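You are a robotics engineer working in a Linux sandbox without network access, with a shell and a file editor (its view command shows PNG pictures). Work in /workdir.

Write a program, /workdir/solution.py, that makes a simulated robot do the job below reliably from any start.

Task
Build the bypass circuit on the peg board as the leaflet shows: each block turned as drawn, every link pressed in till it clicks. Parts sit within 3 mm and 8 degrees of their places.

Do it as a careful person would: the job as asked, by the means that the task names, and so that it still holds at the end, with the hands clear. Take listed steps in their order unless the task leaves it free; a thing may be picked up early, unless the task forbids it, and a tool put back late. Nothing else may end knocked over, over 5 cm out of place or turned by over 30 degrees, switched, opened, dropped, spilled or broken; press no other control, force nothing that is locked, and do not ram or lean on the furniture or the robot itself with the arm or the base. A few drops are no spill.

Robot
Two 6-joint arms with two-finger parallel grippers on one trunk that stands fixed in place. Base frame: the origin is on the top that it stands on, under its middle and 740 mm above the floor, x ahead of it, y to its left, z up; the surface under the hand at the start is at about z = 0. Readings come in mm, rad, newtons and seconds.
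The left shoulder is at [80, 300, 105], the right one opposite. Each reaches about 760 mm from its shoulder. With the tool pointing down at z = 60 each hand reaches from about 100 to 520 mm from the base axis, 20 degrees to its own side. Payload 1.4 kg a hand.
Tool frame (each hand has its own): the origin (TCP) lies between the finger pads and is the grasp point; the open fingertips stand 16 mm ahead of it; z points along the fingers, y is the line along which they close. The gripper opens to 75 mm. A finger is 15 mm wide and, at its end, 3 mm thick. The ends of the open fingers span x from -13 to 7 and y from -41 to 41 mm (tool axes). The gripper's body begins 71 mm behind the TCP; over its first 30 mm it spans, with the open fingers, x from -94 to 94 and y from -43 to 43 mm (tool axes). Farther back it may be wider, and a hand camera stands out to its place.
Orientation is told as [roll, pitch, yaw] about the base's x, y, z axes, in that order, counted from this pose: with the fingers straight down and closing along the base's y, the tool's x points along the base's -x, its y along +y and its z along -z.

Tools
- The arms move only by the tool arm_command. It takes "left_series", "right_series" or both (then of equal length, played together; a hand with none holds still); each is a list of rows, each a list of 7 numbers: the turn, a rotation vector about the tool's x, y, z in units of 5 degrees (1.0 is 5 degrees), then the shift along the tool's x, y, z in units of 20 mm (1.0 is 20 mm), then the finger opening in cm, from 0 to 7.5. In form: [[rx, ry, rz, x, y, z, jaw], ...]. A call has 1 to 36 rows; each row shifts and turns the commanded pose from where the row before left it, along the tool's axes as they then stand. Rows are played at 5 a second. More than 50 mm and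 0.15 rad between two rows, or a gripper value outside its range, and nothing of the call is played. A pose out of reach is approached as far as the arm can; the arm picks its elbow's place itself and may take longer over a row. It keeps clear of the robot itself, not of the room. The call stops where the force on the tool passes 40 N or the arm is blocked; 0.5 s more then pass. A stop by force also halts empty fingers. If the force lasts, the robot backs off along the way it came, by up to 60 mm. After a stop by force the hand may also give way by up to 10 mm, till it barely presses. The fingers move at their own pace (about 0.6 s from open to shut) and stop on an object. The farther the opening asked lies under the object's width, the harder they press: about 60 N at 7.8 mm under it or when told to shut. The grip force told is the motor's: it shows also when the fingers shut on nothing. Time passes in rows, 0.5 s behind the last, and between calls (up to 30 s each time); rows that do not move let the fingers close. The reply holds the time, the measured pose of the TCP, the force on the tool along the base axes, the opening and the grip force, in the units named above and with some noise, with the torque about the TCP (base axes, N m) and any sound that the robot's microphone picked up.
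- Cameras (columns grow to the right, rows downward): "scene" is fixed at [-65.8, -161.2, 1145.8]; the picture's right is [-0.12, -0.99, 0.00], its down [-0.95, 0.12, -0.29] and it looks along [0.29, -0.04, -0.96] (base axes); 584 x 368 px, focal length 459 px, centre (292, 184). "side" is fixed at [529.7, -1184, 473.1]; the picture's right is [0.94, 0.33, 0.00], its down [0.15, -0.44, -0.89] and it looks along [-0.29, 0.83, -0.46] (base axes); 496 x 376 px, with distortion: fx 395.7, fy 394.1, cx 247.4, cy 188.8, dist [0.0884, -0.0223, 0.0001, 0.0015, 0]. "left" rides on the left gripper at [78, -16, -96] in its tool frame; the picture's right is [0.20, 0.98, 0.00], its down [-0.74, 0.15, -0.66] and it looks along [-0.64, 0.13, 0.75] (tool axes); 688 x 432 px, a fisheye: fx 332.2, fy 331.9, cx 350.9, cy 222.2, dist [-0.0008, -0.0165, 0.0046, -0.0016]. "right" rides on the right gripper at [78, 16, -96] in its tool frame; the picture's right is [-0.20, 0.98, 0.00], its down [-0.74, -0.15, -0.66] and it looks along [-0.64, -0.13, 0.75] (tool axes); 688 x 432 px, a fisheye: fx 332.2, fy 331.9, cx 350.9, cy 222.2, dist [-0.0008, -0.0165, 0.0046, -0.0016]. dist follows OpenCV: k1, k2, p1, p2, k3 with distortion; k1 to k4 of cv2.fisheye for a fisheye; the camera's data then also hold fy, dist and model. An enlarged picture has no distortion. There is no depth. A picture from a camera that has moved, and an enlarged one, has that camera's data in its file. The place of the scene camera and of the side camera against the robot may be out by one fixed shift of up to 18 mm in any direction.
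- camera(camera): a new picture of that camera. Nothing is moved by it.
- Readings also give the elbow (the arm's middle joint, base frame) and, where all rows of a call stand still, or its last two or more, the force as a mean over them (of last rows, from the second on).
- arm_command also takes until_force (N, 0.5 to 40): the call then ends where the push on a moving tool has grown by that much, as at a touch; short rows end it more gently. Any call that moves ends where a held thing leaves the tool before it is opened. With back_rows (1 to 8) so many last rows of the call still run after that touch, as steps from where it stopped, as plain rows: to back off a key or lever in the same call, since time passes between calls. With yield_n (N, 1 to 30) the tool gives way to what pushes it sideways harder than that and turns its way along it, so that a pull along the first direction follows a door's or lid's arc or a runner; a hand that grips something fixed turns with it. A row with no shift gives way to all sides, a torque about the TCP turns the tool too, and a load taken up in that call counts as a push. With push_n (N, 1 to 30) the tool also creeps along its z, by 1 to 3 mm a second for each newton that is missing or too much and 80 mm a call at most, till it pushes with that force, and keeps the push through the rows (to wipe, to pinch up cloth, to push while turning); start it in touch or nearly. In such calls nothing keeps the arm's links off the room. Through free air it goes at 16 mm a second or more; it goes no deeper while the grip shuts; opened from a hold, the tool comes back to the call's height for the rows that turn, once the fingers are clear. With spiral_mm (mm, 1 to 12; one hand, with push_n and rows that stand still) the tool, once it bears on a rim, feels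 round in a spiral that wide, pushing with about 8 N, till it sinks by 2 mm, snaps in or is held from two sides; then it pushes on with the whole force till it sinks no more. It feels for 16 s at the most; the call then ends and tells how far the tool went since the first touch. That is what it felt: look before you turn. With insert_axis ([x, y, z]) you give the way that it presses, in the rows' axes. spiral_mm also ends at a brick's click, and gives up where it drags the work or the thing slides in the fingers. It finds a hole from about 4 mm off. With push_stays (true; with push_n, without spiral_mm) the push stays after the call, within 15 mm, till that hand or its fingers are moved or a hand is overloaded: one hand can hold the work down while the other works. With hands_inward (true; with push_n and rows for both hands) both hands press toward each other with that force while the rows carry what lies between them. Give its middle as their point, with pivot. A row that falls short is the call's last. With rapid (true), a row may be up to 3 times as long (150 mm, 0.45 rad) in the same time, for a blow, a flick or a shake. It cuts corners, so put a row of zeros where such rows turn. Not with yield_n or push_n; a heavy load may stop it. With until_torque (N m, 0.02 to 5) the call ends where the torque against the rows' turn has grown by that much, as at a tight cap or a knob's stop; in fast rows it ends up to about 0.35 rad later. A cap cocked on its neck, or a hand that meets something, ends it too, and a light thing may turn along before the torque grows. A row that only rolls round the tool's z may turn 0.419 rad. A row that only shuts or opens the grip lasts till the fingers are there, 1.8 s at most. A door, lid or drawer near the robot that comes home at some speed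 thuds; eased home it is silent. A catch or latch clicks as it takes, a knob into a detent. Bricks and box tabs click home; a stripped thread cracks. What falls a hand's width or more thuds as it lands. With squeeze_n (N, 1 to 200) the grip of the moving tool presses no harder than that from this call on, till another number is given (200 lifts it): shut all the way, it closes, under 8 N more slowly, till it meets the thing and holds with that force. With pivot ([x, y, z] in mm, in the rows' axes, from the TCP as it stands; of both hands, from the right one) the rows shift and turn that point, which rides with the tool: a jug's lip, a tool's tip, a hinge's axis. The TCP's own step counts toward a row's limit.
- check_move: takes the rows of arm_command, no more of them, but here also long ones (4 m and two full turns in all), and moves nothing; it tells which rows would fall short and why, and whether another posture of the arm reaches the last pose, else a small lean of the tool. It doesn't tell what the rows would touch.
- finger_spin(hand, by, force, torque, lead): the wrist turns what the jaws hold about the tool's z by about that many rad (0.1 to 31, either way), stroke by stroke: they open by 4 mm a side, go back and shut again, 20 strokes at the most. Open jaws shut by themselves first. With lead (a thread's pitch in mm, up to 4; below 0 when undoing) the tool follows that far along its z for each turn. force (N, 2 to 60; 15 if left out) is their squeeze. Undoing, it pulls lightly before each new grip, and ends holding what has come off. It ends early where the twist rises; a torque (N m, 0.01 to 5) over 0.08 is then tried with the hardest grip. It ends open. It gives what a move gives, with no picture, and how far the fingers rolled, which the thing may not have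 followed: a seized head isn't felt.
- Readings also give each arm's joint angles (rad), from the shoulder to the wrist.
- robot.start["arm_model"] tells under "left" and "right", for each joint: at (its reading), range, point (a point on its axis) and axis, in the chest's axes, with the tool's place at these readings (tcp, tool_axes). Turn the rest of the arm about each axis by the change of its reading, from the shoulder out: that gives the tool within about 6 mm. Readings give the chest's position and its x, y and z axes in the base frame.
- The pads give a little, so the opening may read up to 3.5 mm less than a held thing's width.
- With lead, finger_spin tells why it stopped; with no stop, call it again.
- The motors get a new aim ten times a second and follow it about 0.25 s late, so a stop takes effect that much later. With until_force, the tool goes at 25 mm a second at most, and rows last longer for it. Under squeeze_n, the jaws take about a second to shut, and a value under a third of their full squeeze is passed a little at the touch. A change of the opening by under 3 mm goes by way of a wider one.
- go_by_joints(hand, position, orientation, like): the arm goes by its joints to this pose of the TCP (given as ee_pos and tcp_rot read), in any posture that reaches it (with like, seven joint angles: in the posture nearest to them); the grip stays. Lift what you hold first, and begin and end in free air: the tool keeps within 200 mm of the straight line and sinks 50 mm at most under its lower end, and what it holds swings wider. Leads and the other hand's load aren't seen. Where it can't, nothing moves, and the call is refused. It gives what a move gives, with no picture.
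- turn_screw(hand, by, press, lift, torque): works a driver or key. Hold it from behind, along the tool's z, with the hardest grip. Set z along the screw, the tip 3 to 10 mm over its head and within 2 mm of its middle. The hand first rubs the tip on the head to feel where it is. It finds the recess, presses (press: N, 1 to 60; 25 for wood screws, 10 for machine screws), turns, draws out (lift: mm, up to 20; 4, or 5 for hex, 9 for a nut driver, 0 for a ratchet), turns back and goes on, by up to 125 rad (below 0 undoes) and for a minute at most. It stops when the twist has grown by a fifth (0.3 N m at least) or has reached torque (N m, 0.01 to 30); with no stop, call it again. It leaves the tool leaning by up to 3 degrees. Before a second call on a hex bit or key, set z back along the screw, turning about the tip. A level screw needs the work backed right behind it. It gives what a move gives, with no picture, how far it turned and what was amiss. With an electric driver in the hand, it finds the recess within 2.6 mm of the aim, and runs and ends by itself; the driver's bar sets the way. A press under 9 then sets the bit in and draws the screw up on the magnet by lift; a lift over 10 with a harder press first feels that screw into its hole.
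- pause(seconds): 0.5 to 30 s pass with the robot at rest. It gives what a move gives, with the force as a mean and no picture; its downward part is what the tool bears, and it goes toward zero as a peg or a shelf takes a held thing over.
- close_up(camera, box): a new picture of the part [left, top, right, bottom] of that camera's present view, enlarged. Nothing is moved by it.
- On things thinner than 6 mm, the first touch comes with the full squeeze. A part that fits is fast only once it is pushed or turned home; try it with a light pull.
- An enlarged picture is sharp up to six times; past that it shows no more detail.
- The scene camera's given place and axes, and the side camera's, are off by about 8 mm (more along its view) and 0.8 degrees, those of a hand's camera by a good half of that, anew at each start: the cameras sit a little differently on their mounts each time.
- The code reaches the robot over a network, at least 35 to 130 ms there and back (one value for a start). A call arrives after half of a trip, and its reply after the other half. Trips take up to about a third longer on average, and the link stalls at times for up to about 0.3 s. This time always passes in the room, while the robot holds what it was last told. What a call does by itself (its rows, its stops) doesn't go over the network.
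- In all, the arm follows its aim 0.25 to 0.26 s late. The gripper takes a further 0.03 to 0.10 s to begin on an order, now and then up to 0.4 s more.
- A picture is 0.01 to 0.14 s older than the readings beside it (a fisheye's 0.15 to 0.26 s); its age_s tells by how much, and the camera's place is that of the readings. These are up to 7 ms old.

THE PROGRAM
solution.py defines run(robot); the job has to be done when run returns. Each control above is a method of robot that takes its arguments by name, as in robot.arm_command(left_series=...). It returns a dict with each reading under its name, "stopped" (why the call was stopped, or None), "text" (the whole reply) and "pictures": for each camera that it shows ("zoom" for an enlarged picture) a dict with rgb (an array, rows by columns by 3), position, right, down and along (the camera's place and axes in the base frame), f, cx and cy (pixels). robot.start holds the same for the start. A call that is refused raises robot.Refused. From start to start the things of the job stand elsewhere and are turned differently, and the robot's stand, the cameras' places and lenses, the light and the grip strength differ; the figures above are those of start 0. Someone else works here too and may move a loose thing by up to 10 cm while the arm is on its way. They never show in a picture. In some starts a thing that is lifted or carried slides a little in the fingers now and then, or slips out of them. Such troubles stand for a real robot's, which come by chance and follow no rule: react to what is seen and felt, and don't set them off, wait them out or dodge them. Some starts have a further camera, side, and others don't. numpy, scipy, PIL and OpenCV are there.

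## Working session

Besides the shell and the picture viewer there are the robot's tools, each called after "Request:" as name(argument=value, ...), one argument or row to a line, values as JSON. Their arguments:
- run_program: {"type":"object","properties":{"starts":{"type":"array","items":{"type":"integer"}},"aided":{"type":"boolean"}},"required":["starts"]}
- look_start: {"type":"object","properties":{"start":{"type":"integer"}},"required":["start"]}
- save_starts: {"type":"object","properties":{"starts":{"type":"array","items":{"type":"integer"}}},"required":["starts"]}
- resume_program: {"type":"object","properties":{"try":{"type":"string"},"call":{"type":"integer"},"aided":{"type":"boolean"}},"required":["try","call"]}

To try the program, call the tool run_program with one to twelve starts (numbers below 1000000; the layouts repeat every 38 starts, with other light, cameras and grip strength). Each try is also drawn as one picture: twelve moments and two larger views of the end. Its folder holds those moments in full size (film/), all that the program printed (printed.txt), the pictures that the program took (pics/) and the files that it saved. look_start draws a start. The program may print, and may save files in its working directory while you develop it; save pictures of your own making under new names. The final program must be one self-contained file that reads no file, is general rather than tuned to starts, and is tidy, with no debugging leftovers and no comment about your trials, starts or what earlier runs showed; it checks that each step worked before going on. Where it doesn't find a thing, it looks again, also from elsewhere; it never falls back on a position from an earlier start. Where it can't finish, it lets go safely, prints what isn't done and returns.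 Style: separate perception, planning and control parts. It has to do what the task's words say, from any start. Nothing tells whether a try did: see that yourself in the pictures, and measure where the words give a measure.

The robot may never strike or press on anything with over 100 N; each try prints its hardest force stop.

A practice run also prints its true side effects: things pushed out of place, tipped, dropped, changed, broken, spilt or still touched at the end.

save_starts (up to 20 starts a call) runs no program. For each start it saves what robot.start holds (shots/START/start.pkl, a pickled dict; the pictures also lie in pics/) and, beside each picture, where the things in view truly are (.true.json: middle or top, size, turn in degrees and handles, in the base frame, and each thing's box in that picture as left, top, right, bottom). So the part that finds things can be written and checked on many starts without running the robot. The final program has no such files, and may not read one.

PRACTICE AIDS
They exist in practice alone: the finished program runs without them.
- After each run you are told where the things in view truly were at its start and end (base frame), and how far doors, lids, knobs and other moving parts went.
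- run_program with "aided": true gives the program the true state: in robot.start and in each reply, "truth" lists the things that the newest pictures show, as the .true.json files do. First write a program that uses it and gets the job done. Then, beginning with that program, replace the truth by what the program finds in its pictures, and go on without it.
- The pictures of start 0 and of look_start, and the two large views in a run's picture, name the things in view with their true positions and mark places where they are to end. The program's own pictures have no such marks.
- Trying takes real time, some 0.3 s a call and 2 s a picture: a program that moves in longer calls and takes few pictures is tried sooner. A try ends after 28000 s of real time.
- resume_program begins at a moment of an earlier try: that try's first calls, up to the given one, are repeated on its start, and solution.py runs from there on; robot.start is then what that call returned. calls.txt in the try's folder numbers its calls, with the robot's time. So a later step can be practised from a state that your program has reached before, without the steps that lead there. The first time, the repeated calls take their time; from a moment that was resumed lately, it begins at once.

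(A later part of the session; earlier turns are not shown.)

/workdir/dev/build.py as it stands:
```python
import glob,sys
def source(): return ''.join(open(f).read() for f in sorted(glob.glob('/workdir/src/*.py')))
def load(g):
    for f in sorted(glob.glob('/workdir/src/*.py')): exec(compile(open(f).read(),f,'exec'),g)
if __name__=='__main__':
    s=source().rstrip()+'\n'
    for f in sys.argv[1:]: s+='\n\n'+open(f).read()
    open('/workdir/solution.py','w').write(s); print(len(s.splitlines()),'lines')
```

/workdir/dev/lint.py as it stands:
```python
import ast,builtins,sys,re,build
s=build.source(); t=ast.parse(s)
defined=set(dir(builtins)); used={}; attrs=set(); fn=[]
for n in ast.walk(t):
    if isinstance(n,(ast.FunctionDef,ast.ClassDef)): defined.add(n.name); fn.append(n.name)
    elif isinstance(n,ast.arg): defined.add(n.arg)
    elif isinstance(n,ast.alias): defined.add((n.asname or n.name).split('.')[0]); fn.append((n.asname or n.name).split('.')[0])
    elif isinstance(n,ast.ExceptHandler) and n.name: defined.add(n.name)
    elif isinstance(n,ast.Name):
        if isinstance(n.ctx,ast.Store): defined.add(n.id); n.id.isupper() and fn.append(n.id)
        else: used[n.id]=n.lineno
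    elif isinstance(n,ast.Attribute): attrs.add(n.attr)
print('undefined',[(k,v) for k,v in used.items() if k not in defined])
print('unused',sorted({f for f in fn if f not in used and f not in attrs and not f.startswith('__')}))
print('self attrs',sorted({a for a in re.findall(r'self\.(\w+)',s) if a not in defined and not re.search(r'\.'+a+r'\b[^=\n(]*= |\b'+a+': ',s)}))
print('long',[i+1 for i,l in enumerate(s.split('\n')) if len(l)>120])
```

View /tmp/o.png

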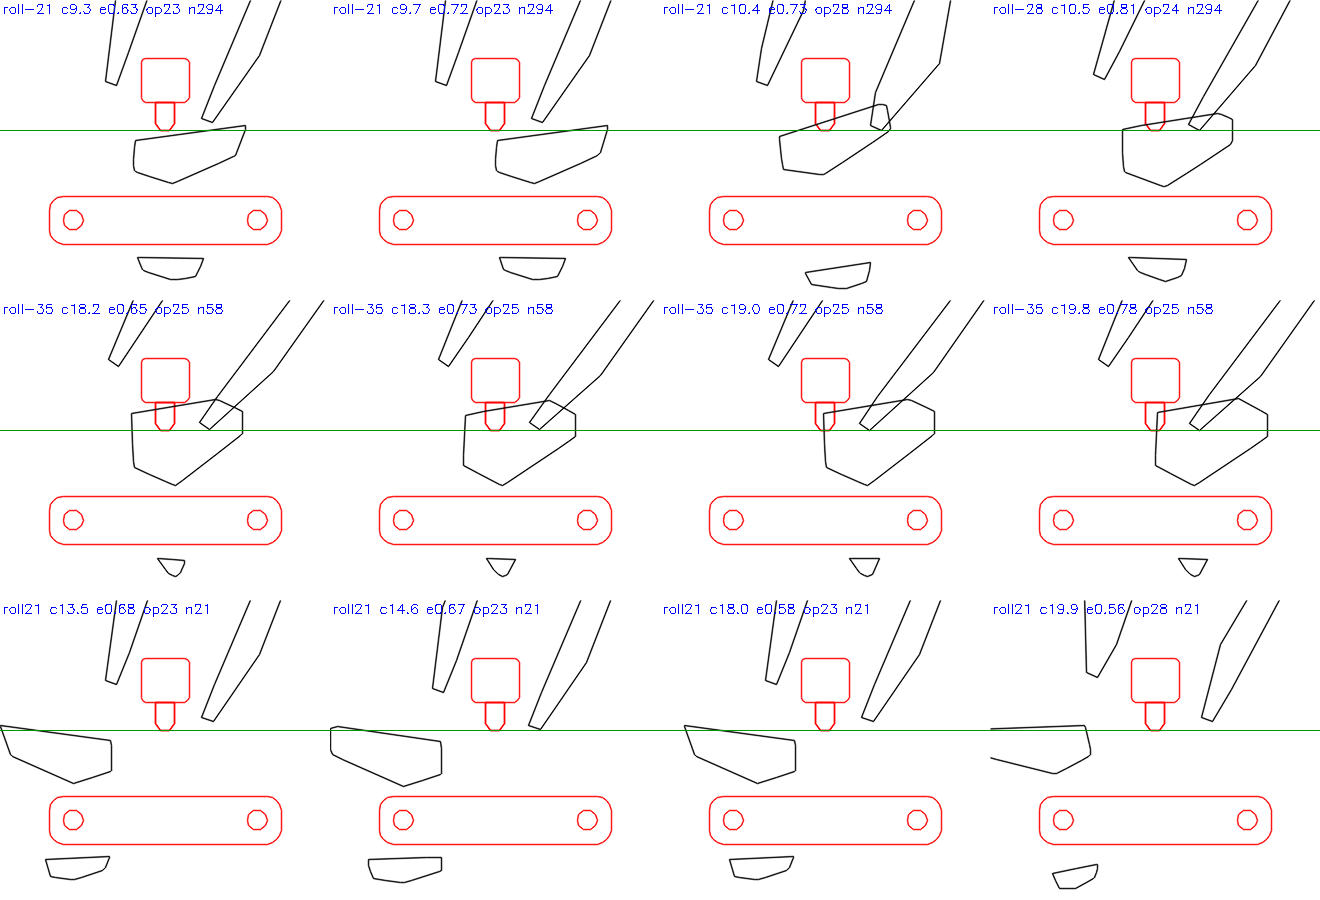

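Request:
run_program(
  starts=[33,71,109,147],
  aided=true,
)

```text
start 33: the program ran to its end; ended at 308 s after 128 calls; force stops 0; side effects: none; picture: runs/039_start33/film.png
truly, at the start (base frame, mm): inlet block middle [341.0, -41.0, 9.0], turned -145.0 degrees; outlet block middle [47.0, 93.0, 9.0], turned -14.0 degrees; tee block middle [208.0, -91.0, 9.0], turned 121.0 degrees; tee block middle [173.0, -186.0, 9.0], turned 71.0 degrees; coil block middle [273.0, -22.0, 9.0], turned -133.0 degrees; sensor block middle [310.0, 171.0, 9.0], turned 133.0 degrees; elbow block middle [0.0, -152.0, 9.0], turned 167.0 degrees; elbow block middle [95.0, 18.0, 9.0], turned -66.0 degrees; elbow block middle [210.0, 32.0, 9.0], turned 116.0 degrees; elbow block middle [259.0, 114.0, 9.0], turned 178.0 degrees; short link middle [328.0, -296.0, 9.0], turned -172.0 degrees; short link middle [365.0, -424.0, 9.0], turned 39.0 degrees; short link middle [457.0, -482.0, 9.0], turned 21.0 degrees; short link middle [600.0, -237.0, 11.0], turned 140.0 degrees; short link middle [412.0, -383.0, 9.0], turned 117.0 degrees; short link middle [343.0, -369.0, 9.0], turned -169.0 degrees
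truly, at the end (base frame, mm): inlet block middle [341.0, -41.0, 9.0], turned -145.0 degrees; outlet block middle [47.0, 93.0, 9.0], turned -14.0 degrees; tee block middle [208.0, -91.0, 9.0], turned 121.0 degrees; tee block middle [173.0, -186.0, 9.0], turned 71.0 degrees; coil block middle [273.0, -22.0, 9.0], turned -133.0 degrees; sensor block middle [310.0, 171.0, 9.0], turned 133.0 degrees; elbow block middle [0.0, -152.0, 9.0], turned 167.0 degrees; elbow block middle [95.0, 18.0, 9.0], turned -66.0 degrees; elbow block middle [210.0, 32.0, 9.0], turned 116.0 degrees; elbow block middle [259.0, 114.0, 9.0], turned 178.0 degrees; short link middle [328.0, -296.0, 9.0], turned -172.0 degrees; short link middle [365.0, -424.0, 9.0], turned 39.0 degrees; short link middle [457.0, -482.0, 9.0], turned 21.0 degrees; short link middle [600.0, -237.0, 11.0], turned 140.0 degrees; short link middle [368.0, -336.0, 9.0], turned 117.0 degrees; short link middle [343.0, -369.0, 9.0], turned -169.0 degrees

start 71: the program ran to its end; ended at 302 s after 129 calls; force stops 0; side effects: none; picture: runs/039_start71/film.png
truly, at the start (base frame, mm): inlet block middle [341.0, -41.0, 9.0], turned -145.0 degrees; outlet block middle [47.0, 93.0, 9.0], turned -14.0 degrees; tee block middle [208.0, -91.0, 9.0], turned 121.0 degrees; tee block middle [173.0, -186.0, 9.0], turned 71.0 degrees; coil block middle [273.0, -22.0, 9.0], turned -133.0 degrees; sensor block middle [310.0, 171.0, 9.0], turned 133.0 degrees; elbow block middle [0.0, -152.0, 9.0], turned 167.0 degrees; elbow block middle [95.0, 18.0, 9.0], turned -66.0 degrees; elbow block middle [210.0, 32.0, 9.0], turned 116.0 degrees; elbow block middle [259.0, 114.0, 9.0], turned 178.0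 degrees; short link middle [328.0, -296.0, 9.0], turned -172.0 degrees; short link middle [365.0, -424.0, 9.0], turned 39.0 degrees; short link middle [457.0, -482.0, 9.0], turned 21.0 degrees; short link middle [600.0, -237.0, 11.0], turned 140.0 degrees; short link middle [412.0, -383.0, 9.0], turned 117.0 degrees; short link middle [343.0, -369.0, 9.0], turned -169.0 degrees
truly, at the end (base frame, mm): inlet block middle [341.0, -41.0, 9.0], turned -145.0 degrees; outlet block middle [47.0, 93.0, 9.0], turned -14.0 degrees; tee block middle [208.0, -91.0, 9.0], turned 121.0 degrees; tee block middle [173.0, -186.0, 9.0], turned 71.0 degrees; coil block middle [273.0, -22.0, 9.0], turned -133.0 degrees; sensor block middle [310.0, 171.0, 9.0], turned 133.0 degrees; elbow block middle [0.0, -152.0, 9.0], turned 167.0 degrees; elbow block middle [95.0, 18.0, 9.0], turned -66.0 degrees; elbow block middle [210.0, 32.0, 9.0], turned 116.0 degrees; elbow block middle [259.0, 114.0, 9.0], turned 178.0 degrees; short link middle [328.0, -296.0, 9.0], turned -172.0 degrees; short link middle [365.0, -424.0, 9.0], turned 39.0 degrees; short link middle [457.0, -482.0, 9.0], turned 21.0 degrees; short link middle [600.0, -237.0, 11.0], turned 140.0 degrees; short link middle [412.0, -383.0, 9.0], turned 117.0 degrees; short link middle [343.0, -369.0, 9.0], turned -169.0 degrees

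start 109: the program ran to its end; ended at 299 s after 127 calls; force stops 0; side effects: none; picture: runs/039_start109/film.png
truly, at the start (base frame, mm): inlet block middle [341.0, -41.0, 9.0], turned -145.0 degrees; outlet block middle [47.0, 93.0, 9.0], turned -14.0 degrees; tee block middle [208.0, -91.0, 9.0], turned 121.0 degrees; tee block middle [173.0, -186.0, 9.0], turned 71.0 degrees; coil block middle [273.0, -22.0, 9.0], turned -133.0 degrees; sensor block middle [310.0, 171.0, 9.0], turned 133.0 degrees; elbow block middle [0.0, -152.0, 9.0], turned 167.0 degrees; elbow block middle [95.0, 18.0, 9.0], turned -66.0 degrees; elbow block middle [210.0, 32.0, 9.0], turned 116.0 degrees; elbow block middle [259.0, 114.0, 9.0], turned 178.0 degrees; short link middle [328.0, -296.0, 9.0], turned -172.0 degrees; short link middle [365.0, -424.0, 9.0], turned 39.0 degrees; short link middle [457.0, -482.0, 9.0], turned 21.0 degrees; short link middle [600.0, -237.0, 11.0], turned 140.0 degrees; short link middle [412.0, -383.0, 9.0], turned 117.0 degrees; short link middle [343.0, -369.0, 9.0], turned -169.0 degrees
truly, at the end (base frame, mm): inlet block middle [341.0, -41.0, 9.0], turned -145.0 degrees; outlet block middle [47.0, 93.0, 9.0], turned -14.0 degrees; tee block middle [208.0, -91.0, 9.0], turned 121.0 degrees; tee block middle [173.0, -186.0, 9.0], turned 71.0 degrees; coil block middle [273.0, -22.0, 9.0], turned -133.0 degrees; sensor block middle [310.0, 171.0, 9.0], turned 133.0 degrees; elbow block middle [0.0, -152.0, 9.0], turned 167.0 degrees; elbow block middle [95.0, 18.0, 9.0], turned -66.0 degrees; elbow block middle [210.0, 32.0, 9.0], turned 116.0 degrees; elbow block middle [259.0, 114.0, 9.0], turned 178.0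 degrees; short link middle [328.0, -296.0, 9.0], turned -172.0 degrees; short link middle [365.0, -424.0, 9.0], turned 39.0 degrees; short link middle [457.0, -482.0, 9.0], turned 21.0 degrees; short link middle [600.0, -237.0, 11.0], turned 140.0 degrees; short link middle [412.0, -383.0, 9.0], turned 117.0 degrees; short link middle [343.0, -369.0, 9.0], turned -169.0 degrees

start 147: the program ran to its end; ended at 309 s after 133 calls; force stops 0; side effects: none; picture: runs/039_start147/film.png
truly, at the start (base frame, mm): inlet block middle [341.0, -41.0, 9.0], turned -145.0 degrees; outlet block middle [47.0, 93.0, 9.0], turned -14.0 degrees; tee block middle [208.0, -91.0, 9.0], turned 121.0 degrees; tee block middle [173.0, -186.0, 9.0], turned 71.0 degrees; coil block middle [273.0, -22.0, 9.0], turned -133.0 degrees; sensor block middle [310.0, 171.0, 9.0], turned 133.0 degrees; elbow block middle [0.0, -152.0, 9.0], turned 167.0 degrees; elbow block middle [95.0, 18.0, 9.0], turned -66.0 degrees; elbow block middle [210.0, 32.0, 9.0], turned 116.0 degrees; elbow block middle [259.0, 114.0, 9.0], turned 178.0 degrees; short link middle [328.0, -296.0, 9.0], turned -172.0 degrees; short link middle [365.0, -424.0, 9.0], turned 39.0 degrees; short link middle [457.0, -482.0, 9.0], turned 21.0 degrees; short link middle [600.0, -237.0, 11.0], turned 140.0 degrees; short link middle [412.0, -383.0, 9.0], turned 117.0 degrees; short link middle [343.0, -369.0, 9.0], turned -169.0 degrees
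truly, at the end (base frame, mm): inlet block middle [341.0, -41.0, 9.0], turned -145.0 degrees; outlet block middle [47.0, 93.0, 9.0], turned -14.0 degrees; tee block middle [208.0, -91.0, 9.0], turned 121.0 degrees; tee block middle [173.0, -186.0, 9.0], turned 71.0 degrees; coil block middle [273.0, -22.0, 9.0], turned -133.0 degrees; sensor block middle [310.0, 171.0, 9.0], turned 133.0 degrees; elbow block middle [0.0, -152.0, 9.0], turned 167.0 degrees; elbow block middle [95.0, 18.0, 9.0], turned -66.0 degrees; elbow block middle [210.0, 32.0, 9.0], turned 116.0 degrees; elbow block middle [259.0, 114.0, 9.0], turned 178.0 degrees; short link middle [328.0, -296.0, 9.0], turned -172.0 degrees; short link middle [365.0, -424.0, 9.0], turned 39.0 degrees; short link middle [457.0, -482.0, 9.0], turned 21.0 degrees; short link middle [600.0, -237.0, 11.0], turned 140.0 degrees; short link middle [412.0, -383.0, 9.0], turned 117.0 degrees; short link middle [343.0, -369.0, 9.0], turned -169.0 degrees
Trouble: the long link slipped in the right hand.
Trouble: the long link slipped in the right hand.
Trouble: there is no way to take the long link.
Trouble: there is no way to take the long link.
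```

```bash
cd /workdir; for s in 33 71 109 147; do echo == $s; sed -n '/SETUP/,$p' runs/039_start$s/out.txt | grep -E "load p.*new|RECOVER|SETDOWN|parts|!" | cut -c1-130; done
```

```text
== 33
  56  168   parts p56 1s lon(729,-314,12 up 131 s236) lon(747,-250,11 up 39 s194)
  66  183   load p65 11.0 new [-0.5  0.6 -0.6 -2.3 -0.   1. ]
  68  192  SETDOWN [ 251.7 -263.8    0. ] up
  81  220   parts p81 1s lon(746,-246,12 up 40 s203)
  91  234   load p90 11.0 new [0.8 1.1 0.1 1.  0.4 0. ]
  93  244  SETDOWN [ 251.2 -377.     0. ] up
 106  270   parts p106 1s lon(733,-479,13 up 105 s178)
 116  284   load p115 14.4 new [ 0.6 -0.8 -0.  -0.7 -0.1  3.4]
 117  287  SETDOWN [ 490.9 -533.6    0. ] up
== 71
  56  162   parts p56 1s lon(729,-317,10 up 131 s239) lon(747,-254,9 up 39 s175)
  66  177   load p65 11.0 new [-0.3  0.4 -1.  -3.7  0.1 -1.9]
  68  185  SETDOWN [ 252.1 -265.5    0. ] up
  81  214   parts p81 1s lon(747,-253,12 up 40 s199)
  91  228   load p90 10.8 new [ 0.3 -2.4  0.1  1.7  0.   2.1]
  93  238  SETDOWN [ 251.6 -350.4    0. ] up
 106  262   parts p106 1s lon(732,-483,11 up 105 s160)
 116  276   load p115 14.6 new [-0.4 -0.1  0.5  0.6  0.2  0.7]
 118  281  SETDOWN [ 490.9 -535.7    0. ] up
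== 109
  55  166   parts p55 1s lon(732,-309,13 up 133 s252) lon(749,-245,13 up 40 s180)
  65  180   load p64 10.8 new [ 0.6 -4.3 -0.1  0.6  0.3  1.2]
  67  188  SETDOWN [ 252.1 -262.6    0. ] up
  74  197    ! stopped in row 4 (right hand): touch  10.0 [[-0.8, 0.8, 4.6]]
  80  214   parts p80 1s lon(730,-311,14 up 132 s167)
  90  229   load p89 14.3 new [-0.4 -1.6 -0.5 -0.2  0.6  1.9]
  92  237  SETDOWN [ 251.9 -347.4    0. ] up
  99  246    ! stopped in row 4 (right hand): touch  10.0 [[0.6, -0.4, -0.2]]
 105  260   parts p105 1s lon(735,-479,12 up 105 s155)
 115  273   load p114 14.7 new [-0.1 -0.8  0.1 -0.4  0.   0.8]
 116  277  SETDOWN [ 491.9 -531.8    0. ] up
== 147
  56  166   parts p56 1s lon(729,-315,10 up 132 s189) lon(744,-252,10 up 39 s177)
  66  180   load p65 0.0 new [  0.2   6.3  -0.  -11.5  -0.1  -8.7]
  67  182    ! stopped in row 1 (right hand): the held thing left the tool  None [[1.2, 0.3, 0.2]]
  67  182  RECOVER the long link slipped in the right hand [(74.9, array([-112. ,  488.4,  154.2])), (0.0, array([ 690.2, -274.2, 
  75  190   parts p75 3s lon(730,-316,10 up 132 s196) lon(780,-287,4 lie 152 s168) sho(591,-242,13 up 132 s127)
  79  205   parts p79 1s lon(781,-288,4 lie 150 s277) lon(728,-316,11 up 131 s237)
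  89  220   load p88 10.9 new [-0.7 -0.7  0.3  0.6 -0.   3.6]
  90  227    ! stopped in row 25 (right hand): the held thing left the tool  None [[-0.1, 0.6, 0.0]]
  90  227  RECOVER the long link slipped in the right hand [(74.9, array([-112. ,  488.3,  154.3])), (0.0, array([ 309.9, -224.2, 
  96  234   parts p96 5s tee(163,-188,8 up -109 s213) lon(351,-194,18 lie 133 s211) sho(332,-373,12 up -169 s167) sho(317,-299,12 
  99  249   parts p99 1s lon(731,-482,11 up 105 s153)
 109  263   load p108 14.0 new [ 0.4  1.   0.6  0.6 -0.2 -2.5]
 111  267  SETDOWN [ 490.5 -535.2    0. ] up
 120  279  RECOVER there is no way to take the long link [(74.9, array([-112. ,  488.4,  154.3])), (29.2, array([ 484.8, -529.6,  
 125  288   parts p125 1s lon(780,-289,5 lie 151 s167)
 125  288  RECOVER there is no way to take the long link [(74.9, array([-112. ,  488.4,  154.3])), (74.9, array([ 613.4, -270.6,  
 130  295   parts p130 1s lon(780,-288,4 lie 151 s165)
```

```bash
cd /workdir/dev; export OMP_NUM_THREADS=1; rm -rf /tmp/src_039; cp -r ../src /tmp/src_039; python3 build.py trace.py; python3 lint.py; df -h /workdir | tail -1; du -sh ../runs
```

```text
2740 lines
undefined []
unused ['run']
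self attrs []
long []
/dev/vda        252G   14G   69G  17% /
12G	../runs
```

Request:
run_program(
  starts=[33,71,109,185,8,12,3,17],
  aided=true,
)

```text
start 33: the program ran to its end; ended at 1686 s after 1026 calls; force stops 0; side effects: none; picture: runs/040_start33/film.png
truly, at the start (base frame, mm): inlet block middle [341.0, -41.0, 9.0], turned -145.0 degrees; outlet block middle [47.0, 93.0, 9.0], turned -14.0 degrees; tee block middle [208.0, -91.0, 9.0], turned 121.0 degrees; tee block middle [173.0, -186.0, 9.0], turned 71.0 degrees; coil block middle [273.0, -22.0, 9.0], turned -133.0 degrees; sensor block middle [310.0, 171.0, 9.0], turned 133.0 degrees; elbow block middle [0.0, -152.0, 9.0], turned 167.0 degrees; elbow block middle [95.0, 18.0, 9.0], turned -66.0 degrees; elbow block middle [210.0, 32.0, 9.0], turned 116.0 degrees; elbow block middle [259.0, 114.0, 9.0], turned 178.0 degrees; short link middle [328.0, -296.0, 9.0], turned -172.0 degrees; short link middle [365.0, -424.0, 9.0], turned 39.0 degrees; short link middle [457.0, -482.0, 9.0], turned 21.0 degrees; short link middle [600.0, -237.0, 11.0], turned 140.0 degrees; short link middle [412.0, -383.0, 9.0], turned 117.0 degrees; short link middle [343.0, -369.0, 9.0], turned -169.0 degrees
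truly, at the end (base frame, mm): inlet block middle [368.0, -142.0, 21.0], turned -46.0 degrees; outlet block middle [452.0, -227.0, 21.0], turned -45.0 degrees; tee block middle [495.0, -269.0, 21.0], turned -45.0 degrees; tee block middle [410.0, -184.0, 21.0], turned -45.0 degrees; coil block middle [503.0, -176.0, 21.0], turned 135.0 degrees; sensor block middle [401.0, -277.0, 21.0], turned 135.0 degrees; elbow block middle [444.0, -319.0, 21.0], turned 46.0 degrees; elbow block middle [546.0, -218.0, 21.0], turned 135.0 degrees; elbow block middle [360.0, -235.0, 21.0], turned -45.0 degrees; elbow block middle [461.0, -133.0, 21.0], turned -135.0 degrees; short link middle [423.0, -298.0, 32.0], turned 136.0 degrees; short link middle [380.0, -256.0, 32.0], turned -45.0 degrees; short link middle [474.0, -247.0, 32.0], turned -45.0 degrees; short link middle [389.0, -163.0, 32.0], turned 135.0 degrees; short link middle [525.0, -197.0, 32.0], turned -45.0 degrees; short link middle [482.0, -154.0, 32.0], turned -45.0 degrees
Trouble: the long link slipped in the right hand.
The circuit is built.

start 71: the program ran to its end; ended at 2370 s after 1302 calls; force stops 0; side effects: none; picture: runs/040_start71/film.png
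truly, at the start (base frame, mm): inlet block middle [341.0, -41.0, 9.0], turned -145.0 degrees; outlet block middle [47.0, 93.0, 9.0], turned -14.0 degrees; tee block middle [208.0, -91.0, 9.0], turned 121.0 degrees; tee block middle [173.0, -186.0, 9.0], turned 71.0 degrees; coil block middle [273.0, -22.0, 9.0], turned -133.0 degrees; sensor block middle [310.0, 171.0, 9.0], turned 133.0 degrees; elbow block middle [0.0, -152.0, 9.0], turned 167.0 degrees; elbow block middle [95.0, 18.0, 9.0], turned -66.0 degrees; elbow block middle [210.0, 32.0, 9.0], turned 116.0 degrees; elbow block middle [259.0, 114.0, 9.0], turned 178.0 degrees; short link middle [328.0, -296.0, 9.0], turned -172.0 degrees; short link middle [365.0, -424.0, 9.0], turned 39.0 degrees; short link middle [457.0, -482.0, 9.0], turned 21.0 degrees; short link middle [600.0, -237.0, 11.0], turned 140.0 degrees; short link middle [412.0, -383.0, 9.0], turned 117.0 degrees; short link middle [343.0, -369.0, 9.0], turned -169.0 degrees
truly, at the end (base frame, mm): inlet block middle [368.0, -141.0, 21.0], turned -46.0 degrees; outlet block middle [452.0, -226.0, 21.0], turned -45.0 degrees; tee block middle [494.0, -269.0, 21.0], turned -45.0 degrees; tee block middle [410.0, -184.0, 21.0], turned -45.0 degrees; coil block middle [503.0, -175.0, 21.0], turned 135.0 degrees; sensor block middle [401.0, -277.0, 21.0], turned 135.0 degrees; elbow block middle [359.0, -235.0, 21.0], turned -44.0 degrees; elbow block middle [545.0, -218.0, 21.0], turned 135.0 degrees; elbow block middle [444.0, -320.0, 21.0], turned 45.0 degrees; elbow block middle [461.0, -133.0, 21.0], turned -135.0 degrees; short link middle [423.0, -298.0, 32.0], turned 135.0 degrees; short link middle [525.0, -197.0, 32.0], turned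 -46.0 degrees; short link middle [474.0, -247.0, 32.0], turned -45.0 degrees; short link middle [389.0, -163.0, 32.0], turned -45.0 degrees; short link middle [482.0, -154.0, 32.0], turned -45.0 degrees; short link middle [380.0, -256.0, 32.0], turned 135.0 degrees
Trouble: the right arm fell short.
Trouble: the right hand didn't get the long link.
Trouble: the long link isn't where it was.
Trouble: there is no way to take the long link.
Trouble: there is no way to take the long link.
Trouble: there is no way to take the long link.
Trouble: the left hand didn't get the long link.
Trouble: the long link isn't where it was.
Trouble: the long link isn't where it was.
Trouble: the long link isn't where it was.
Trouble: the long link isn't where it was.
Trouble: there is no way to take the long link.
Trouble: there is no way to take the long link.
Trouble: there is no way to take the long link.
Trouble: the long link isn't where it was.
Trouble: the long link isn't where it was.
Trouble: the long link isn't where it was.
Not done: long link at (36, -90) on the board.

start 109: the program ran to its end; ended at 1771 s after 1013 calls; force stops 0; side effects: none; picture: runs/040_start109/film.png
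truly, at the start (base frame, mm): inlet block middle [341.0, -41.0, 9.0], turned -145.0 degrees; outlet block middle [47.0, 93.0, 9.0], turned -14.0 degrees; tee block middle [208.0, -91.0, 9.0], turned 121.0 degrees; tee block middle [173.0, -186.0, 9.0], turned 71.0 degrees; coil block middle [273.0, -22.0, 9.0], turned -133.0 degrees; sensor block middle [310.0, 171.0, 9.0], turned 133.0 degrees; elbow block middle [0.0, -152.0, 9.0], turned 167.0 degrees; elbow block middle [95.0, 18.0, 9.0], turned -66.0 degrees; elbow block middle [210.0, 32.0, 9.0], turned 116.0 degrees; elbow block middle [259.0, 114.0, 9.0], turned 178.0 degrees; short link middle [328.0, -296.0, 9.0], turned -172.0 degrees; short link middle [365.0, -424.0, 9.0], turned 39.0 degrees; short link middle [457.0, -482.0, 9.0], turned 21.0 degrees; short link middle [600.0, -237.0, 11.0], turned 140.0 degrees; short link middle [412.0, -383.0, 9.0], turned 117.0 degrees; short link middle [343.0, -369.0, 9.0], turned -169.0 degrees
truly, at the end (base frame, mm): inlet block middle [368.0, -141.0, 21.0], turned -45.0 degrees; outlet block middle [452.0, -226.0, 21.0], turned -45.0 degrees; tee block middle [495.0, -269.0, 21.0], turned -45.0 degrees; tee block middle [410.0, -184.0, 21.0], turned -45.0 degrees; coil block middle [504.0, -175.0, 21.0], turned 135.0 degrees; sensor block middle [402.0, -277.0, 21.0], turned 135.0 degrees; elbow block middle [546.0, -218.0, 21.0], turned 134.0 degrees; elbow block middle [359.0, -235.0, 21.0], turned -44.0 degrees; elbow block middle [444.0, -320.0, 21.0], turned 45.0 degrees; elbow block middle [461.0, -133.0, 21.0], turned -136.0 degrees; short link middle [423.0, -298.0, 32.0], turned 135.0 degrees; short link middle [482.0, -154.0, 32.0], turned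 135.0 degrees; short link middle [474.0, -247.0, 32.0], turned -45.0 degrees; short link middle [380.0, -256.0, 32.0], turned 134.0 degrees; short link middle [525.0, -197.0, 32.0], turned 135.0 degrees; short link middle [389.0, -163.0, 32.0], turned 134.0 degrees
Trouble: the right hand didn't get the outlet block.
Trouble: the outlet block isn't where it was.
Trouble: the right arm fell short.
Trouble: the right arm fell short.
Trouble: the outlet block swung in the right hand.
The circuit is built.

start 185: the program ran to its end; ended at 1611 s after 965 calls; force stops 0; side effects: none; picture: runs/040_start185/film.png
truly, at the start (base frame, mm): inlet block middle [341.0, -41.0, 9.0], turned -145.0 degrees; outlet block middle [47.0, 93.0, 9.0], turned -14.0 degrees; tee block middle [208.0, -91.0, 9.0], turned 121.0 degrees; tee block middle [173.0, -186.0, 9.0], turned 71.0 degrees; coil block middle [273.0, -22.0, 9.0], turned -133.0 degrees; sensor block middle [310.0, 171.0, 9.0], turned 133.0 degrees; elbow block middle [0.0, -152.0, 9.0], turned 167.0 degrees; elbow block middle [95.0, 18.0, 9.0], turned -66.0 degrees; elbow block middle [210.0, 32.0, 9.0], turned 116.0 degrees; elbow block middle [259.0, 114.0, 9.0], turned 178.0 degrees; short link middle [328.0, -296.0, 9.0], turned -172.0 degrees; short link middle [365.0, -424.0, 9.0], turned 39.0 degrees; short link middle [457.0, -482.0, 9.0], turned 21.0 degrees; short link middle [600.0, -237.0, 11.0], turned 140.0 degrees; short link middle [412.0, -383.0, 9.0], turned 117.0 degrees; short link middle [343.0, -369.0, 9.0], turned -169.0 degrees
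truly, at the end (base frame, mm): inlet block middle [368.0, -142.0, 21.0], turned -45.0 degrees; outlet block middle [453.0, -227.0, 21.0], turned -45.0 degrees; tee block middle [495.0, -269.0, 21.0], turned -46.0 degrees; tee block middle [410.0, -184.0, 21.0], turned -45.0 degrees; coil block middle [503.0, -175.0, 21.0], turned 135.0 degrees; sensor block middle [401.0, -277.0, 21.0], turned 135.0 degrees; elbow block middle [359.0, -234.0, 21.0], turned -45.0 degrees; elbow block middle [546.0, -218.0, 21.0], turned 135.0 degrees; elbow block middle [444.0, -319.0, 21.0], turned 46.0 degrees; elbow block middle [461.0, -133.0, 21.0], turned -134.0 degrees; short link middle [380.0, -256.0, 32.0], turned 134.0 degrees; short link middle [389.0, -163.0, 32.0], turned -46.0 degrees; short link middle [474.0, -247.0, 32.0], turned -45.0 degrees; short link middle [482.0, -154.0, 32.0], turned -45.0 degrees; short link middle [525.0, -197.0, 32.0], turned -45.0 degrees; short link middle [423.0, -298.0, 32.0], turned 135.0 degrees
The circuit is built.

start 8: the program ran to its end; ended at 1508 s after 924 calls; force stops 0; side effects: none; picture: runs/040_start8/film.png
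truly, at the start (base frame, mm): inlet block middle [443.0, 203.0, 9.0], turned 19.0 degrees; outlet block middle [189.0, -179.0, 9.0], turned 70.0 degrees; tee block middle [368.0, 187.0, 9.0], turned -35.0 degrees; tee block middle [234.0, 194.0, 9.0], turned -2.0 degrees; coil block middle [435.0, -82.0, 9.0], turned 14.0 degrees; sensor block middle [395.0, 35.0, 9.0], turned -2.0 degrees; elbow block middle [230.0, -49.0, 9.0], turned -26.0 degrees; elbow block middle [267.0, 110.0, 9.0], turned -103.0 degrees; elbow block middle [626.0, -57.0, 9.0], turned 141.0 degrees; elbow block middle [307.0, -49.0, 9.0], turned -171.0 degrees; short link middle [358.0, -394.0, 11.0], turned 80.0 degrees; short link middle [426.0, -701.0, 9.0], turned -16.0 degrees; short link middle [293.0, -624.0, 6.0], turned -133.0 degrees; short link middle [110.0, -424.0, 9.0], turned -131.0 degrees; short link middle [271.0, -391.0, 11.0], turned -110.0 degrees; short link middle [195.0, -320.0, 9.0], turned -149.0 degrees
truly, at the end (base frame, mm): inlet block middle [360.0, -160.0, 21.0], turned -90.0 degrees; outlet block middle [360.0, -280.0, 21.0], turned -90.0 degrees; tee block middle [360.0, -340.0, 21.0], turned -90.0 degrees; tee block middle [360.0, -220.0, 21.0], turned -90.0 degrees; coil block middle [432.0, -280.0, 21.0], turned 90.0 degrees; sensor block middle [288.0, -280.0, 21.0], turned -89.0 degrees; elbow block middle [288.0, -220.0, 21.0], turned -90.0 degrees; elbow block middle [432.0, -340.0, 21.0], turned 90.0 degrees; elbow block middle [288.0, -340.0, 21.0], turned 0.0 degrees; elbow block middle [432.0, -220.0, 21.0], turned -180.0 degrees; short link middle [288.0, -250.0, 32.0], turned 90.0 degrees; short link middle [432.0, -250.0, 32.0],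 turned 90.0 degrees; short link middle [432.0, -310.0, 32.0], turned -90.0 degrees; short link middle [360.0, -310.0, 32.0], turned -90.0 degrees; short link middle [360.0, -190.0, 32.0], turned -90.0 degrees; short link middle [288.0, -310.0, 32.0], turned -90.0 degrees
Trouble: the right arm fell short.
The circuit is built.

start 12: the program ran to its end; ended at 1510 s after 891 calls; force stops 0; side effects: none; picture: runs/040_start12/film.png
truly, at the start (base frame, mm): inlet block middle [33.0, 108.0, 9.0], turned -130.0 degrees; outlet block middle [385.0, 277.0, 9.0], turned 59.0 degrees; tee block middle [279.0, 143.0, 9.0], turned -159.0 degrees; tee block middle [526.0, 159.0, 9.0], turned 9.0 degrees; coil block middle [118.0, 51.0, 9.0], turned 136.0 degrees; sensor block middle [401.0, 153.0, 9.0], turned -83.0 degrees; elbow block middle [366.0, 85.0, 9.0], turned -43.0 degrees; elbow block middle [535.0, 252.0, 9.0], turned -11.0 degrees; elbow block middle [261.0, 273.0, 9.0], turned -172.0 degrees; elbow block middle [481.0, 83.0, 9.0], turned 112.0 degrees; short link middle [134.0, -36.0, 9.0], turned 8.0 degrees; short link middle [497.0, -425.0, 9.0], turned 95.0 degrees; short link middle [204.0, -203.0, 9.0], turned -12.0 degrees; short link middle [287.0, -264.0, 9.0], turned -16.0 degrees; short link middle [517.0, -504.0, 9.0], turned -91.0 degrees; short link middle [120.0, -219.0, 9.0], turned -63.0 degrees
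truly, at the end (base frame, mm): inlet block middle [360.0, -10.0, 21.0], turned -90.0 degrees; outlet block middle [360.0, -130.0, 21.0], turned -90.0 degrees; tee block middle [360.0, -190.0, 21.0], turned -90.0 degrees; tee block middle [360.0, -70.0, 21.0], turned -90.0 degrees; coil block middle [432.0, -130.0, 21.0], turned 90.0 degrees; sensor block middle [288.0, -130.0, 21.0], turned 90.0 degrees; elbow block middle [288.0, -70.0, 21.0], turned -90.0 degrees; elbow block middle [432.0, -190.0, 21.0], turned 90.0 degrees; elbow block middle [288.0, -190.0, 21.0], turned 0.0 degrees; elbow block middle [432.0, -70.0, 21.0], turned 180.0 degrees; short link middle [360.0, -160.0, 32.0], turned 90.0 degrees; short link middle [288.0, -160.0, 32.0], turned 90.0 degrees; short link middle [288.0, -100.0, 32.0], turned 91.0 degrees; short link middle [432.0, -160.0, 32.0], turned 90.0 degrees; short link middle [432.0, -100.0, 32.0], turned 90.0 degrees; short link middle [360.0, -40.0, 32.0], turned 91.0 degrees
The circuit is built.

start 3: the program ran to its end; ended at 1669 s after 1016 calls; force stops 0; side effects: none; picture: runs/040_start3/film.png
truly, at the start (base frame, mm): inlet block middle [408.0, 538.0, 9.0], turned -158.0 degrees; outlet block middle [436.0, 438.0, 9.0], turned 149.0 degrees; tee block middle [295.0, 341.0, 9.0], turned 25.0 degrees; tee block middle [595.0, 405.0, 9.0], turned -67.0 degrees; coil block middle [221.0, 192.0, 9.0], turned -2.0 degrees; sensor block middle [199.0, 290.0, 9.0], turned 75.0 degrees; elbow block middle [448.0, 372.0, 9.0], turned -177.0 degrees; elbow block middle [225.0, 409.0, 9.0], turned -30.0 degrees; elbow block middle [265.0, 488.0, 9.0], turned -115.0 degrees; elbow block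 middle [375.0, 370.0, 9.0], turned -170.0 degrees; short link middle [305.0, -4.0, 9.0], turned -15.0 degrees; short link middle [300.0, -224.0, 6.0], turned -43.0 degrees; short link middle [151.0, 85.0, 9.0], turned -158.0 degrees; short link middle [165.0, -51.0, 9.0], turned -38.0 degrees; short link middle [206.0, -262.0, 9.0], turned 134.0 degrees; short link middle [128.0, 166.0, 9.0], turned 28.0 degrees
truly, at the end (base frame, mm): inlet block middle [360.0, 240.0, 21.0], turned -90.0 degrees; outlet block middle [360.0, 120.0, 21.0], turned -90.0 degrees; tee block middle [360.0, 60.0, 21.0], turned -90.0 degrees; tee block middle [360.0, 180.0, 21.0], turned -90.0 degrees; coil block middle [432.0, 120.0, 21.0], turned 90.0 degrees; sensor block middle [288.0, 120.0, 21.0], turned -90.0 degrees; elbow block middle [432.0, 180.0, 21.0], turned 180.0 degrees; elbow block middle [288.0, 180.0, 21.0], turned -90.0 degrees; elbow block middle [432.0, 60.0, 21.0], turned 90.0 degrees; elbow block middle [288.0, 60.0, 21.0], turned 1.0 degrees; short link middle [432.0, 150.0, 32.0], turned -90.0 degrees; short link middle [432.0, 90.0, 32.0], turned 90.0 degrees; short link middle [288.0, 90.0, 32.0], turned 90.0 degrees; short link middle [288.0, 150.0, 32.0], turned -90.0 degrees; short link middle [360.0, 90.0, 32.0], turned -90.0 degrees; short link middle [360.0, 210.0, 32.0], turned 90.0 degrees
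Trouble: the elbow block slipped in the left hand.
Trouble: the elbow block slipped in the left hand.
Trouble: the elbow block slipped in the left hand.
Trouble: the short link slipped in the left hand.
The circuit is built.

start 17: the program ran to its end; ended at 1584 s after 981 calls; force stops 0; side effects: none; picture: runs/040_start17/film.png
truly, at the start (base frame, mm): inlet block middle [212.0, 366.0, 9.0], turned -135.0 degrees; outlet block middle [447.0, 435.0, 9.0], turned 165.0 degrees; tee block middle [187.0, 506.0, 9.0], turned 70.0 degrees; tee block middle [472.0, 512.0, 9.0], turned -137.0 degrees; coil block middle [403.0, 245.0, 9.0], turned 23.0 degrees; sensor block middle [371.0, 393.0, 9.0], turned -168.0 degrees; elbow block middle [144.0, 278.0, 9.0], turned 104.0 degrees; elbow block middle [184.0, 70.0, 9.0], turned 40.0 degrees; elbow block middle [480.0, 238.0, 9.0], turned 63.0 degrees; elbow block middle [552.0, 389.0, 9.0], turned -46.0 degrees; short link middle [298.0, 251.0, 9.0], turned 25.0 degrees; short link middle [173.0, -272.0, 9.0], turned 129.0 degrees; short link middle [233.0, -3.0, 6.0], turned -36.0 degrees; short link middle [509.0, -254.0, 9.0], turned -106.0 degrees; short link middle [487.0, -74.0, 9.0], turned -100.0 degrees; short link middle [332.0, -392.0, 9.0], turned 54.0 degrees
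truly, at the end (base frame, mm): inlet block middle [360.0, 140.0, 21.0], turned -90.0 degrees; outlet block middle [360.0, 20.0, 21.0], turned -90.0 degrees; tee block middle [360.0, 80.0, 21.0], turned -90.0 degrees; tee block middle [360.0, -40.0, 21.0], turned -90.0 degrees; coil block middle [432.0, 20.0, 21.0], turned 90.0 degrees; sensor block middle [288.0, 20.0, 21.0], turned 89.0 degrees; elbow block middle [432.0, -40.0, 21.0], turned 90.0 degrees; elbow block middle [432.0, 80.0, 21.0], turned 180.0 degrees; elbow block middle [288.0, -40.0, 21.0], turned 0.0 degrees; elbow block middle [288.0, 80.0, 21.0], turned -90.0 degrees; short link middle [288.0, 50.0, 32.0], turned -90.0 degrees; short link middle [432.0, -10.0, 32.0], turned 90.0 degrees; short link middle [360.0, 110.0, 32.0], turned 89.0 degrees; short link middle [360.0, -10.0, 32.0], turned -90.0 degrees; short link middle [432.0, 50.0, 32.0], turned 91.0 degrees; short link middle [288.0, -10.0, 32.0], turned 90.0 degrees
Trouble: the short link slipped in the right hand.
The circuit is built.
```

```bash
cd /workdir; sed -n '/SEAT long/,$p' runs/040_start71/out.txt | grep -E "plan|RECOVER|SETDOWN|SEAT|LOSE|grip off|short|INSPECT|SURVEY|FURTHER|HANDOVER" | grep -v "SEAT short" | cut -c1-150 | awk '/lon\(7/{f=1} f' | head -70; grep -h -B3 "fell short" runs/040_start{71,109,8}/out.txt | cut -c1-200
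```

```text
 779 1283  plan 8s 3 ('R', 'lon(731,-323,12 up 131 s128)', 'axis', 1, 'g7.1 c17.6 care2')
 782 1295  plan 8s 1 ('R', 'lon(729,-324,10 up 130 s245)', 'axis', 1, 'g8.0 c18.5 care2')
 787 1306   grip off [ 0.7  0.  -0.4  0.3 -3.  -0.4]
 793 1316  SETDOWN [ 350.  -367.1    0. ] up
 802 1327  plan 0s 3 ('R', 'lon(350,-367,12 up 120 s245)', 'axis', 1, 'g0.0 c0.9 care0')
 805 1333  plan 0s 1 ('R', 'lon(349,-370,11 up 120 s170)', 'axis', 1, 'g0.0 c0.4 care0')
 810 1340   grip off [ 0.1 -0.1  0.  -0.4  0.2  0.3]
 816 1350  SEAT long link at (-36, 30) on the board real 1574
 832 1369  plan 5s 2 ('R', 'lon(747,-260,10 up 38 s177)', 'axis', 1, 'g11.0 c22.9 care2')
 835 1380  plan 3s 1 ('R', 'lon(747,-260,11 up 39 s194)', 'axis', 1, 'g11.0 c21.6 care2')
 840 1390   grip off [-0.3 -0.2 -0.3 -1.   0.5 -0.6]
 846 1400  SETDOWN [ 350.1 -367.1    0. ] up
 855 1411  plan 0s 2 ('R', 'lon(350,-367,12 up 0 s194)', 'axis', 1, 'g0.0 c0.9 care0')
 858 1417  plan 0s 1 ('R', 'lon(351,-367,12 up -1 s205)', 'axis', 1, 'g0.0 c0.3 care0')
 863 1424   grip off [ 0.1  0.1  0.1 -0.4  0.   1.1]
 869 1432  SEAT long link at (-36, -90) on the board real 1658
 884 1449  plan 2s 1 ('R', 'lon(734,-490,12 up 104 s122)', 'axis', 1, 'g16.0 c27.1 care2')
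 888 1460  plan 2s 1 ('R', 'lon(730,-490,10 up 104 s155)', 'axis', 1, 'g14.6 c27.6 care2')
 893 1470   grip off [-0.2 -0.   0.3 -0.6  1.  -0.2]
 894 1471  RECOVER the right hand didn't get the long link [(26.9, array([-108.8,  489. ,  155.8])), (0.0, array([ 718.9, -475.1,   15.1]))]
 898 1476  plan 5s 1 ('R', 'lon(730,-490,10 up 104 s155)', 'axis', 1, 'g17.9 c29.1 care2')
 901 1483  LOSE lon(730,-490,10 up 104 s155)
 901 1483  RECOVER the long link isn't where it was [(26.9, array([-108.8,  488.9,  155.8])), (60.8, array([ 696.1, -468.7,   43.6]))]
 904 1487  INSPECT [ 729.6 -489.7    9.6]
 907 1491  FURTHER 434
 910 1495  FURTHER 413
 913 1502  SURVEY
 926 1516  plan 4s 1 None
 926 1516  RECOVER there is no way to take the long link [(26.9, array([-108.8,  488.9,  155.8])), (74.8, array([-107.6, -488.7,  154.9]))]
 928 1530  INSPECT [ 746.3 -494.7    5.6]
 932 1541  plan 2s 1 None
 932 1541  RECOVER there is no way to take the long link [(26.9, array([-108.8,  488.9,  155.8])), (74.8, array([ 575.7, -475.2,  135.1]))]
 934 1546  INSPECT [ 743.7 -497.5    2.3]
 937 1548  FURTHER 386
 940 1554  plan 2s 1 None
 940 1554  RECOVER there is no way to take the long link [(26.9, array([-108.7,  488.9,  155.7])), (74.8, array([ 381.1, -181. ,   89.1]))]
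 942 1558  INSPECT [ 744.5 -495.2    2.3]
 945 1563  FURTHER 365
 949 1568  FURTHER 353
 952 1572  FURTHER 347
 955 1579  FURTHER 335
 959 1587  FURTHER 301
 963 1594  FURTHER 296
 966 1600  FURTHER 285
 969 1605  FURTHER 281
 969 1605  FURTHER 276
 972 1610  FURTHER 271
 975 1614  FURTHER 265
 979 1621  FURTHER 263
 986 1645  FURTHER 243
 990 1654  plan 2s 1 ('L', 'lon(425,-157,38 lie 42 s74)', 'axis', 2, 'g4.7 c13.7 care1')
 994 1662  plan 2s 1 ('L', 'lon(425,-157,38 lie 42 s74)', 'axis', 2, 'g4.4 c13.2 care1')
 997 1668  plan 2s 1 ('L', 'lon(425,-157,38 lie 42 s74)', 'axis', 2, 'g4.0 c13.6 care2')
1002 1677   grip off [ 0.2  0.1  0.2 -0.1 -1.5 -0.1]
1003 1678  RECOVER the left hand didn't get the long link [(0.0, array([ 418.6, -155.2,   55.5])), (74.8, array([-106.9, -489.3,  154.8]))]
1007 1683  plan 2s 1 ('R', 'lon(425,-157,38 lie 42 s74)', 'axis', 2, 'g5.5 c15.0 care1')
1015 1714  LOSE lon(425,-157,38 lie 42 s74)
1015 1714  RECOVER the long link isn't where it was [(12.0, array([-109.1,  489.7,  153.2])), (70.8, array([ 407.8, -150.4,   88. ]))]
1017 1717  INSPECT [ 424.8 -156.8   38.1]
1023 1726  SURVEY
1036 1740  plan 0s 3 ('R', 'lon(462,-306,53 up 44 s155)', 'axis', 1, 'g0.5 c2.1 care0')
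1040 1760  LOSE lon(462,-306,53 up 44 s155)
1040 1760  RECOVER the long link isn't where it was [(12.0, array([-109.1,  489.6,  153.4])), (55.8, array([ 450.1, -314.5,  103.2]))]
1042 1763  INSPECT [ 461.9 -306.    53.4]
1048 1772  plan 0s 2 ('R', 'lon(377,-220,45 up 45 s125)', 'axis', 1, 'g0.0 c2.6 care0')
1051 1777  LOSE lon(377,-220,45 up 45 s125)
1051 1777  RECOVER the long link isn't where it was [(12.0, array([-109. ,  489.5,  153.3])), (55.8, array([ 381.9, -231.9,   90.2]))]
1053 1781  INSPECT [ 377.2 -219.8   44.9]
1059 1789  plan 0s 1 ('R', 'lon(429,-169,45 up 45 s127)', 'axis', 1, 'g0.5 c3.0 care0')
1062 1796  LOSE lon(429,-169,45 up 45 s127)
 240  462    ! short row 4 (row 4: the arm would meet the robot's body; short by 4.0 mm and 0.052 rad)
 241  463    ! short row 1 (row 1: the arm would meet the robot's body; short by 7.0 mm and 0.105 rad)
 242  464    ! short row 1 (row 1: the arm would meet the robot's body; short by 7.0 mm and 0.105 rad)
 242  464  RECOVER the right arm fell short [(55.4, array([-107.8,  489.9,  153.2])), (74.8, array([  74.6, -157.1,   71.1]))]
--
 186  399    ! short row 4 (row 4: the arm would meet the robot's body; short by 15.0 mm and 0.017 rad)
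 187  400    ! short row 1 (row 1: the arm would meet the robot's body; short by 23.0 mm and 0.035 rad)
 188  401    ! short row 1 (row 1: the arm would meet the robot's body; short by 20.0 mm and 0.035 rad)
 188  401  RECOVER the right arm fell short [(74.9, array([-112.1,  490.5,  156.3])), (74.9, array([113.5, 149.6,  60.7]))]
--
 191  406    ! short row 1 (row 1: the arm would meet the robot's body; short by 22.0 mm and 0.035 rad)
 192  407    ! short row 1 (row 1: the arm would meet the robot's body; short by 21.0 mm and 0.035 rad)
 193  408    ! short row 1 (row 1: the arm would meet the robot's body; short by 23.0 mm and 0.035 rad)
 193  408  RECOVER the right arm fell short [(74.9, array([-112.2,  490.5,  156.3])), (74.9, array([113.6, 150.2,  60.8]))]
--
  77  187    ! short row 5 (row 5: the arm would meet the robot's body; short by 6.0 mm and 0.087 rad)
  78  188    ! short row 1 (row 1: the arm would meet the robot's body; short by 6.0 mm and 0.105 rad)
  79  188    ! short row 1 (row 1: the arm would meet the robot's body; short by 7.0 mm and 0.105 rad)
  79  188  RECOVER the right arm fell short [(75.0, array([-108.1,  491.2,  157.6])), (74.9, array([ 158.2, -234.5,   57.8]))]
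```

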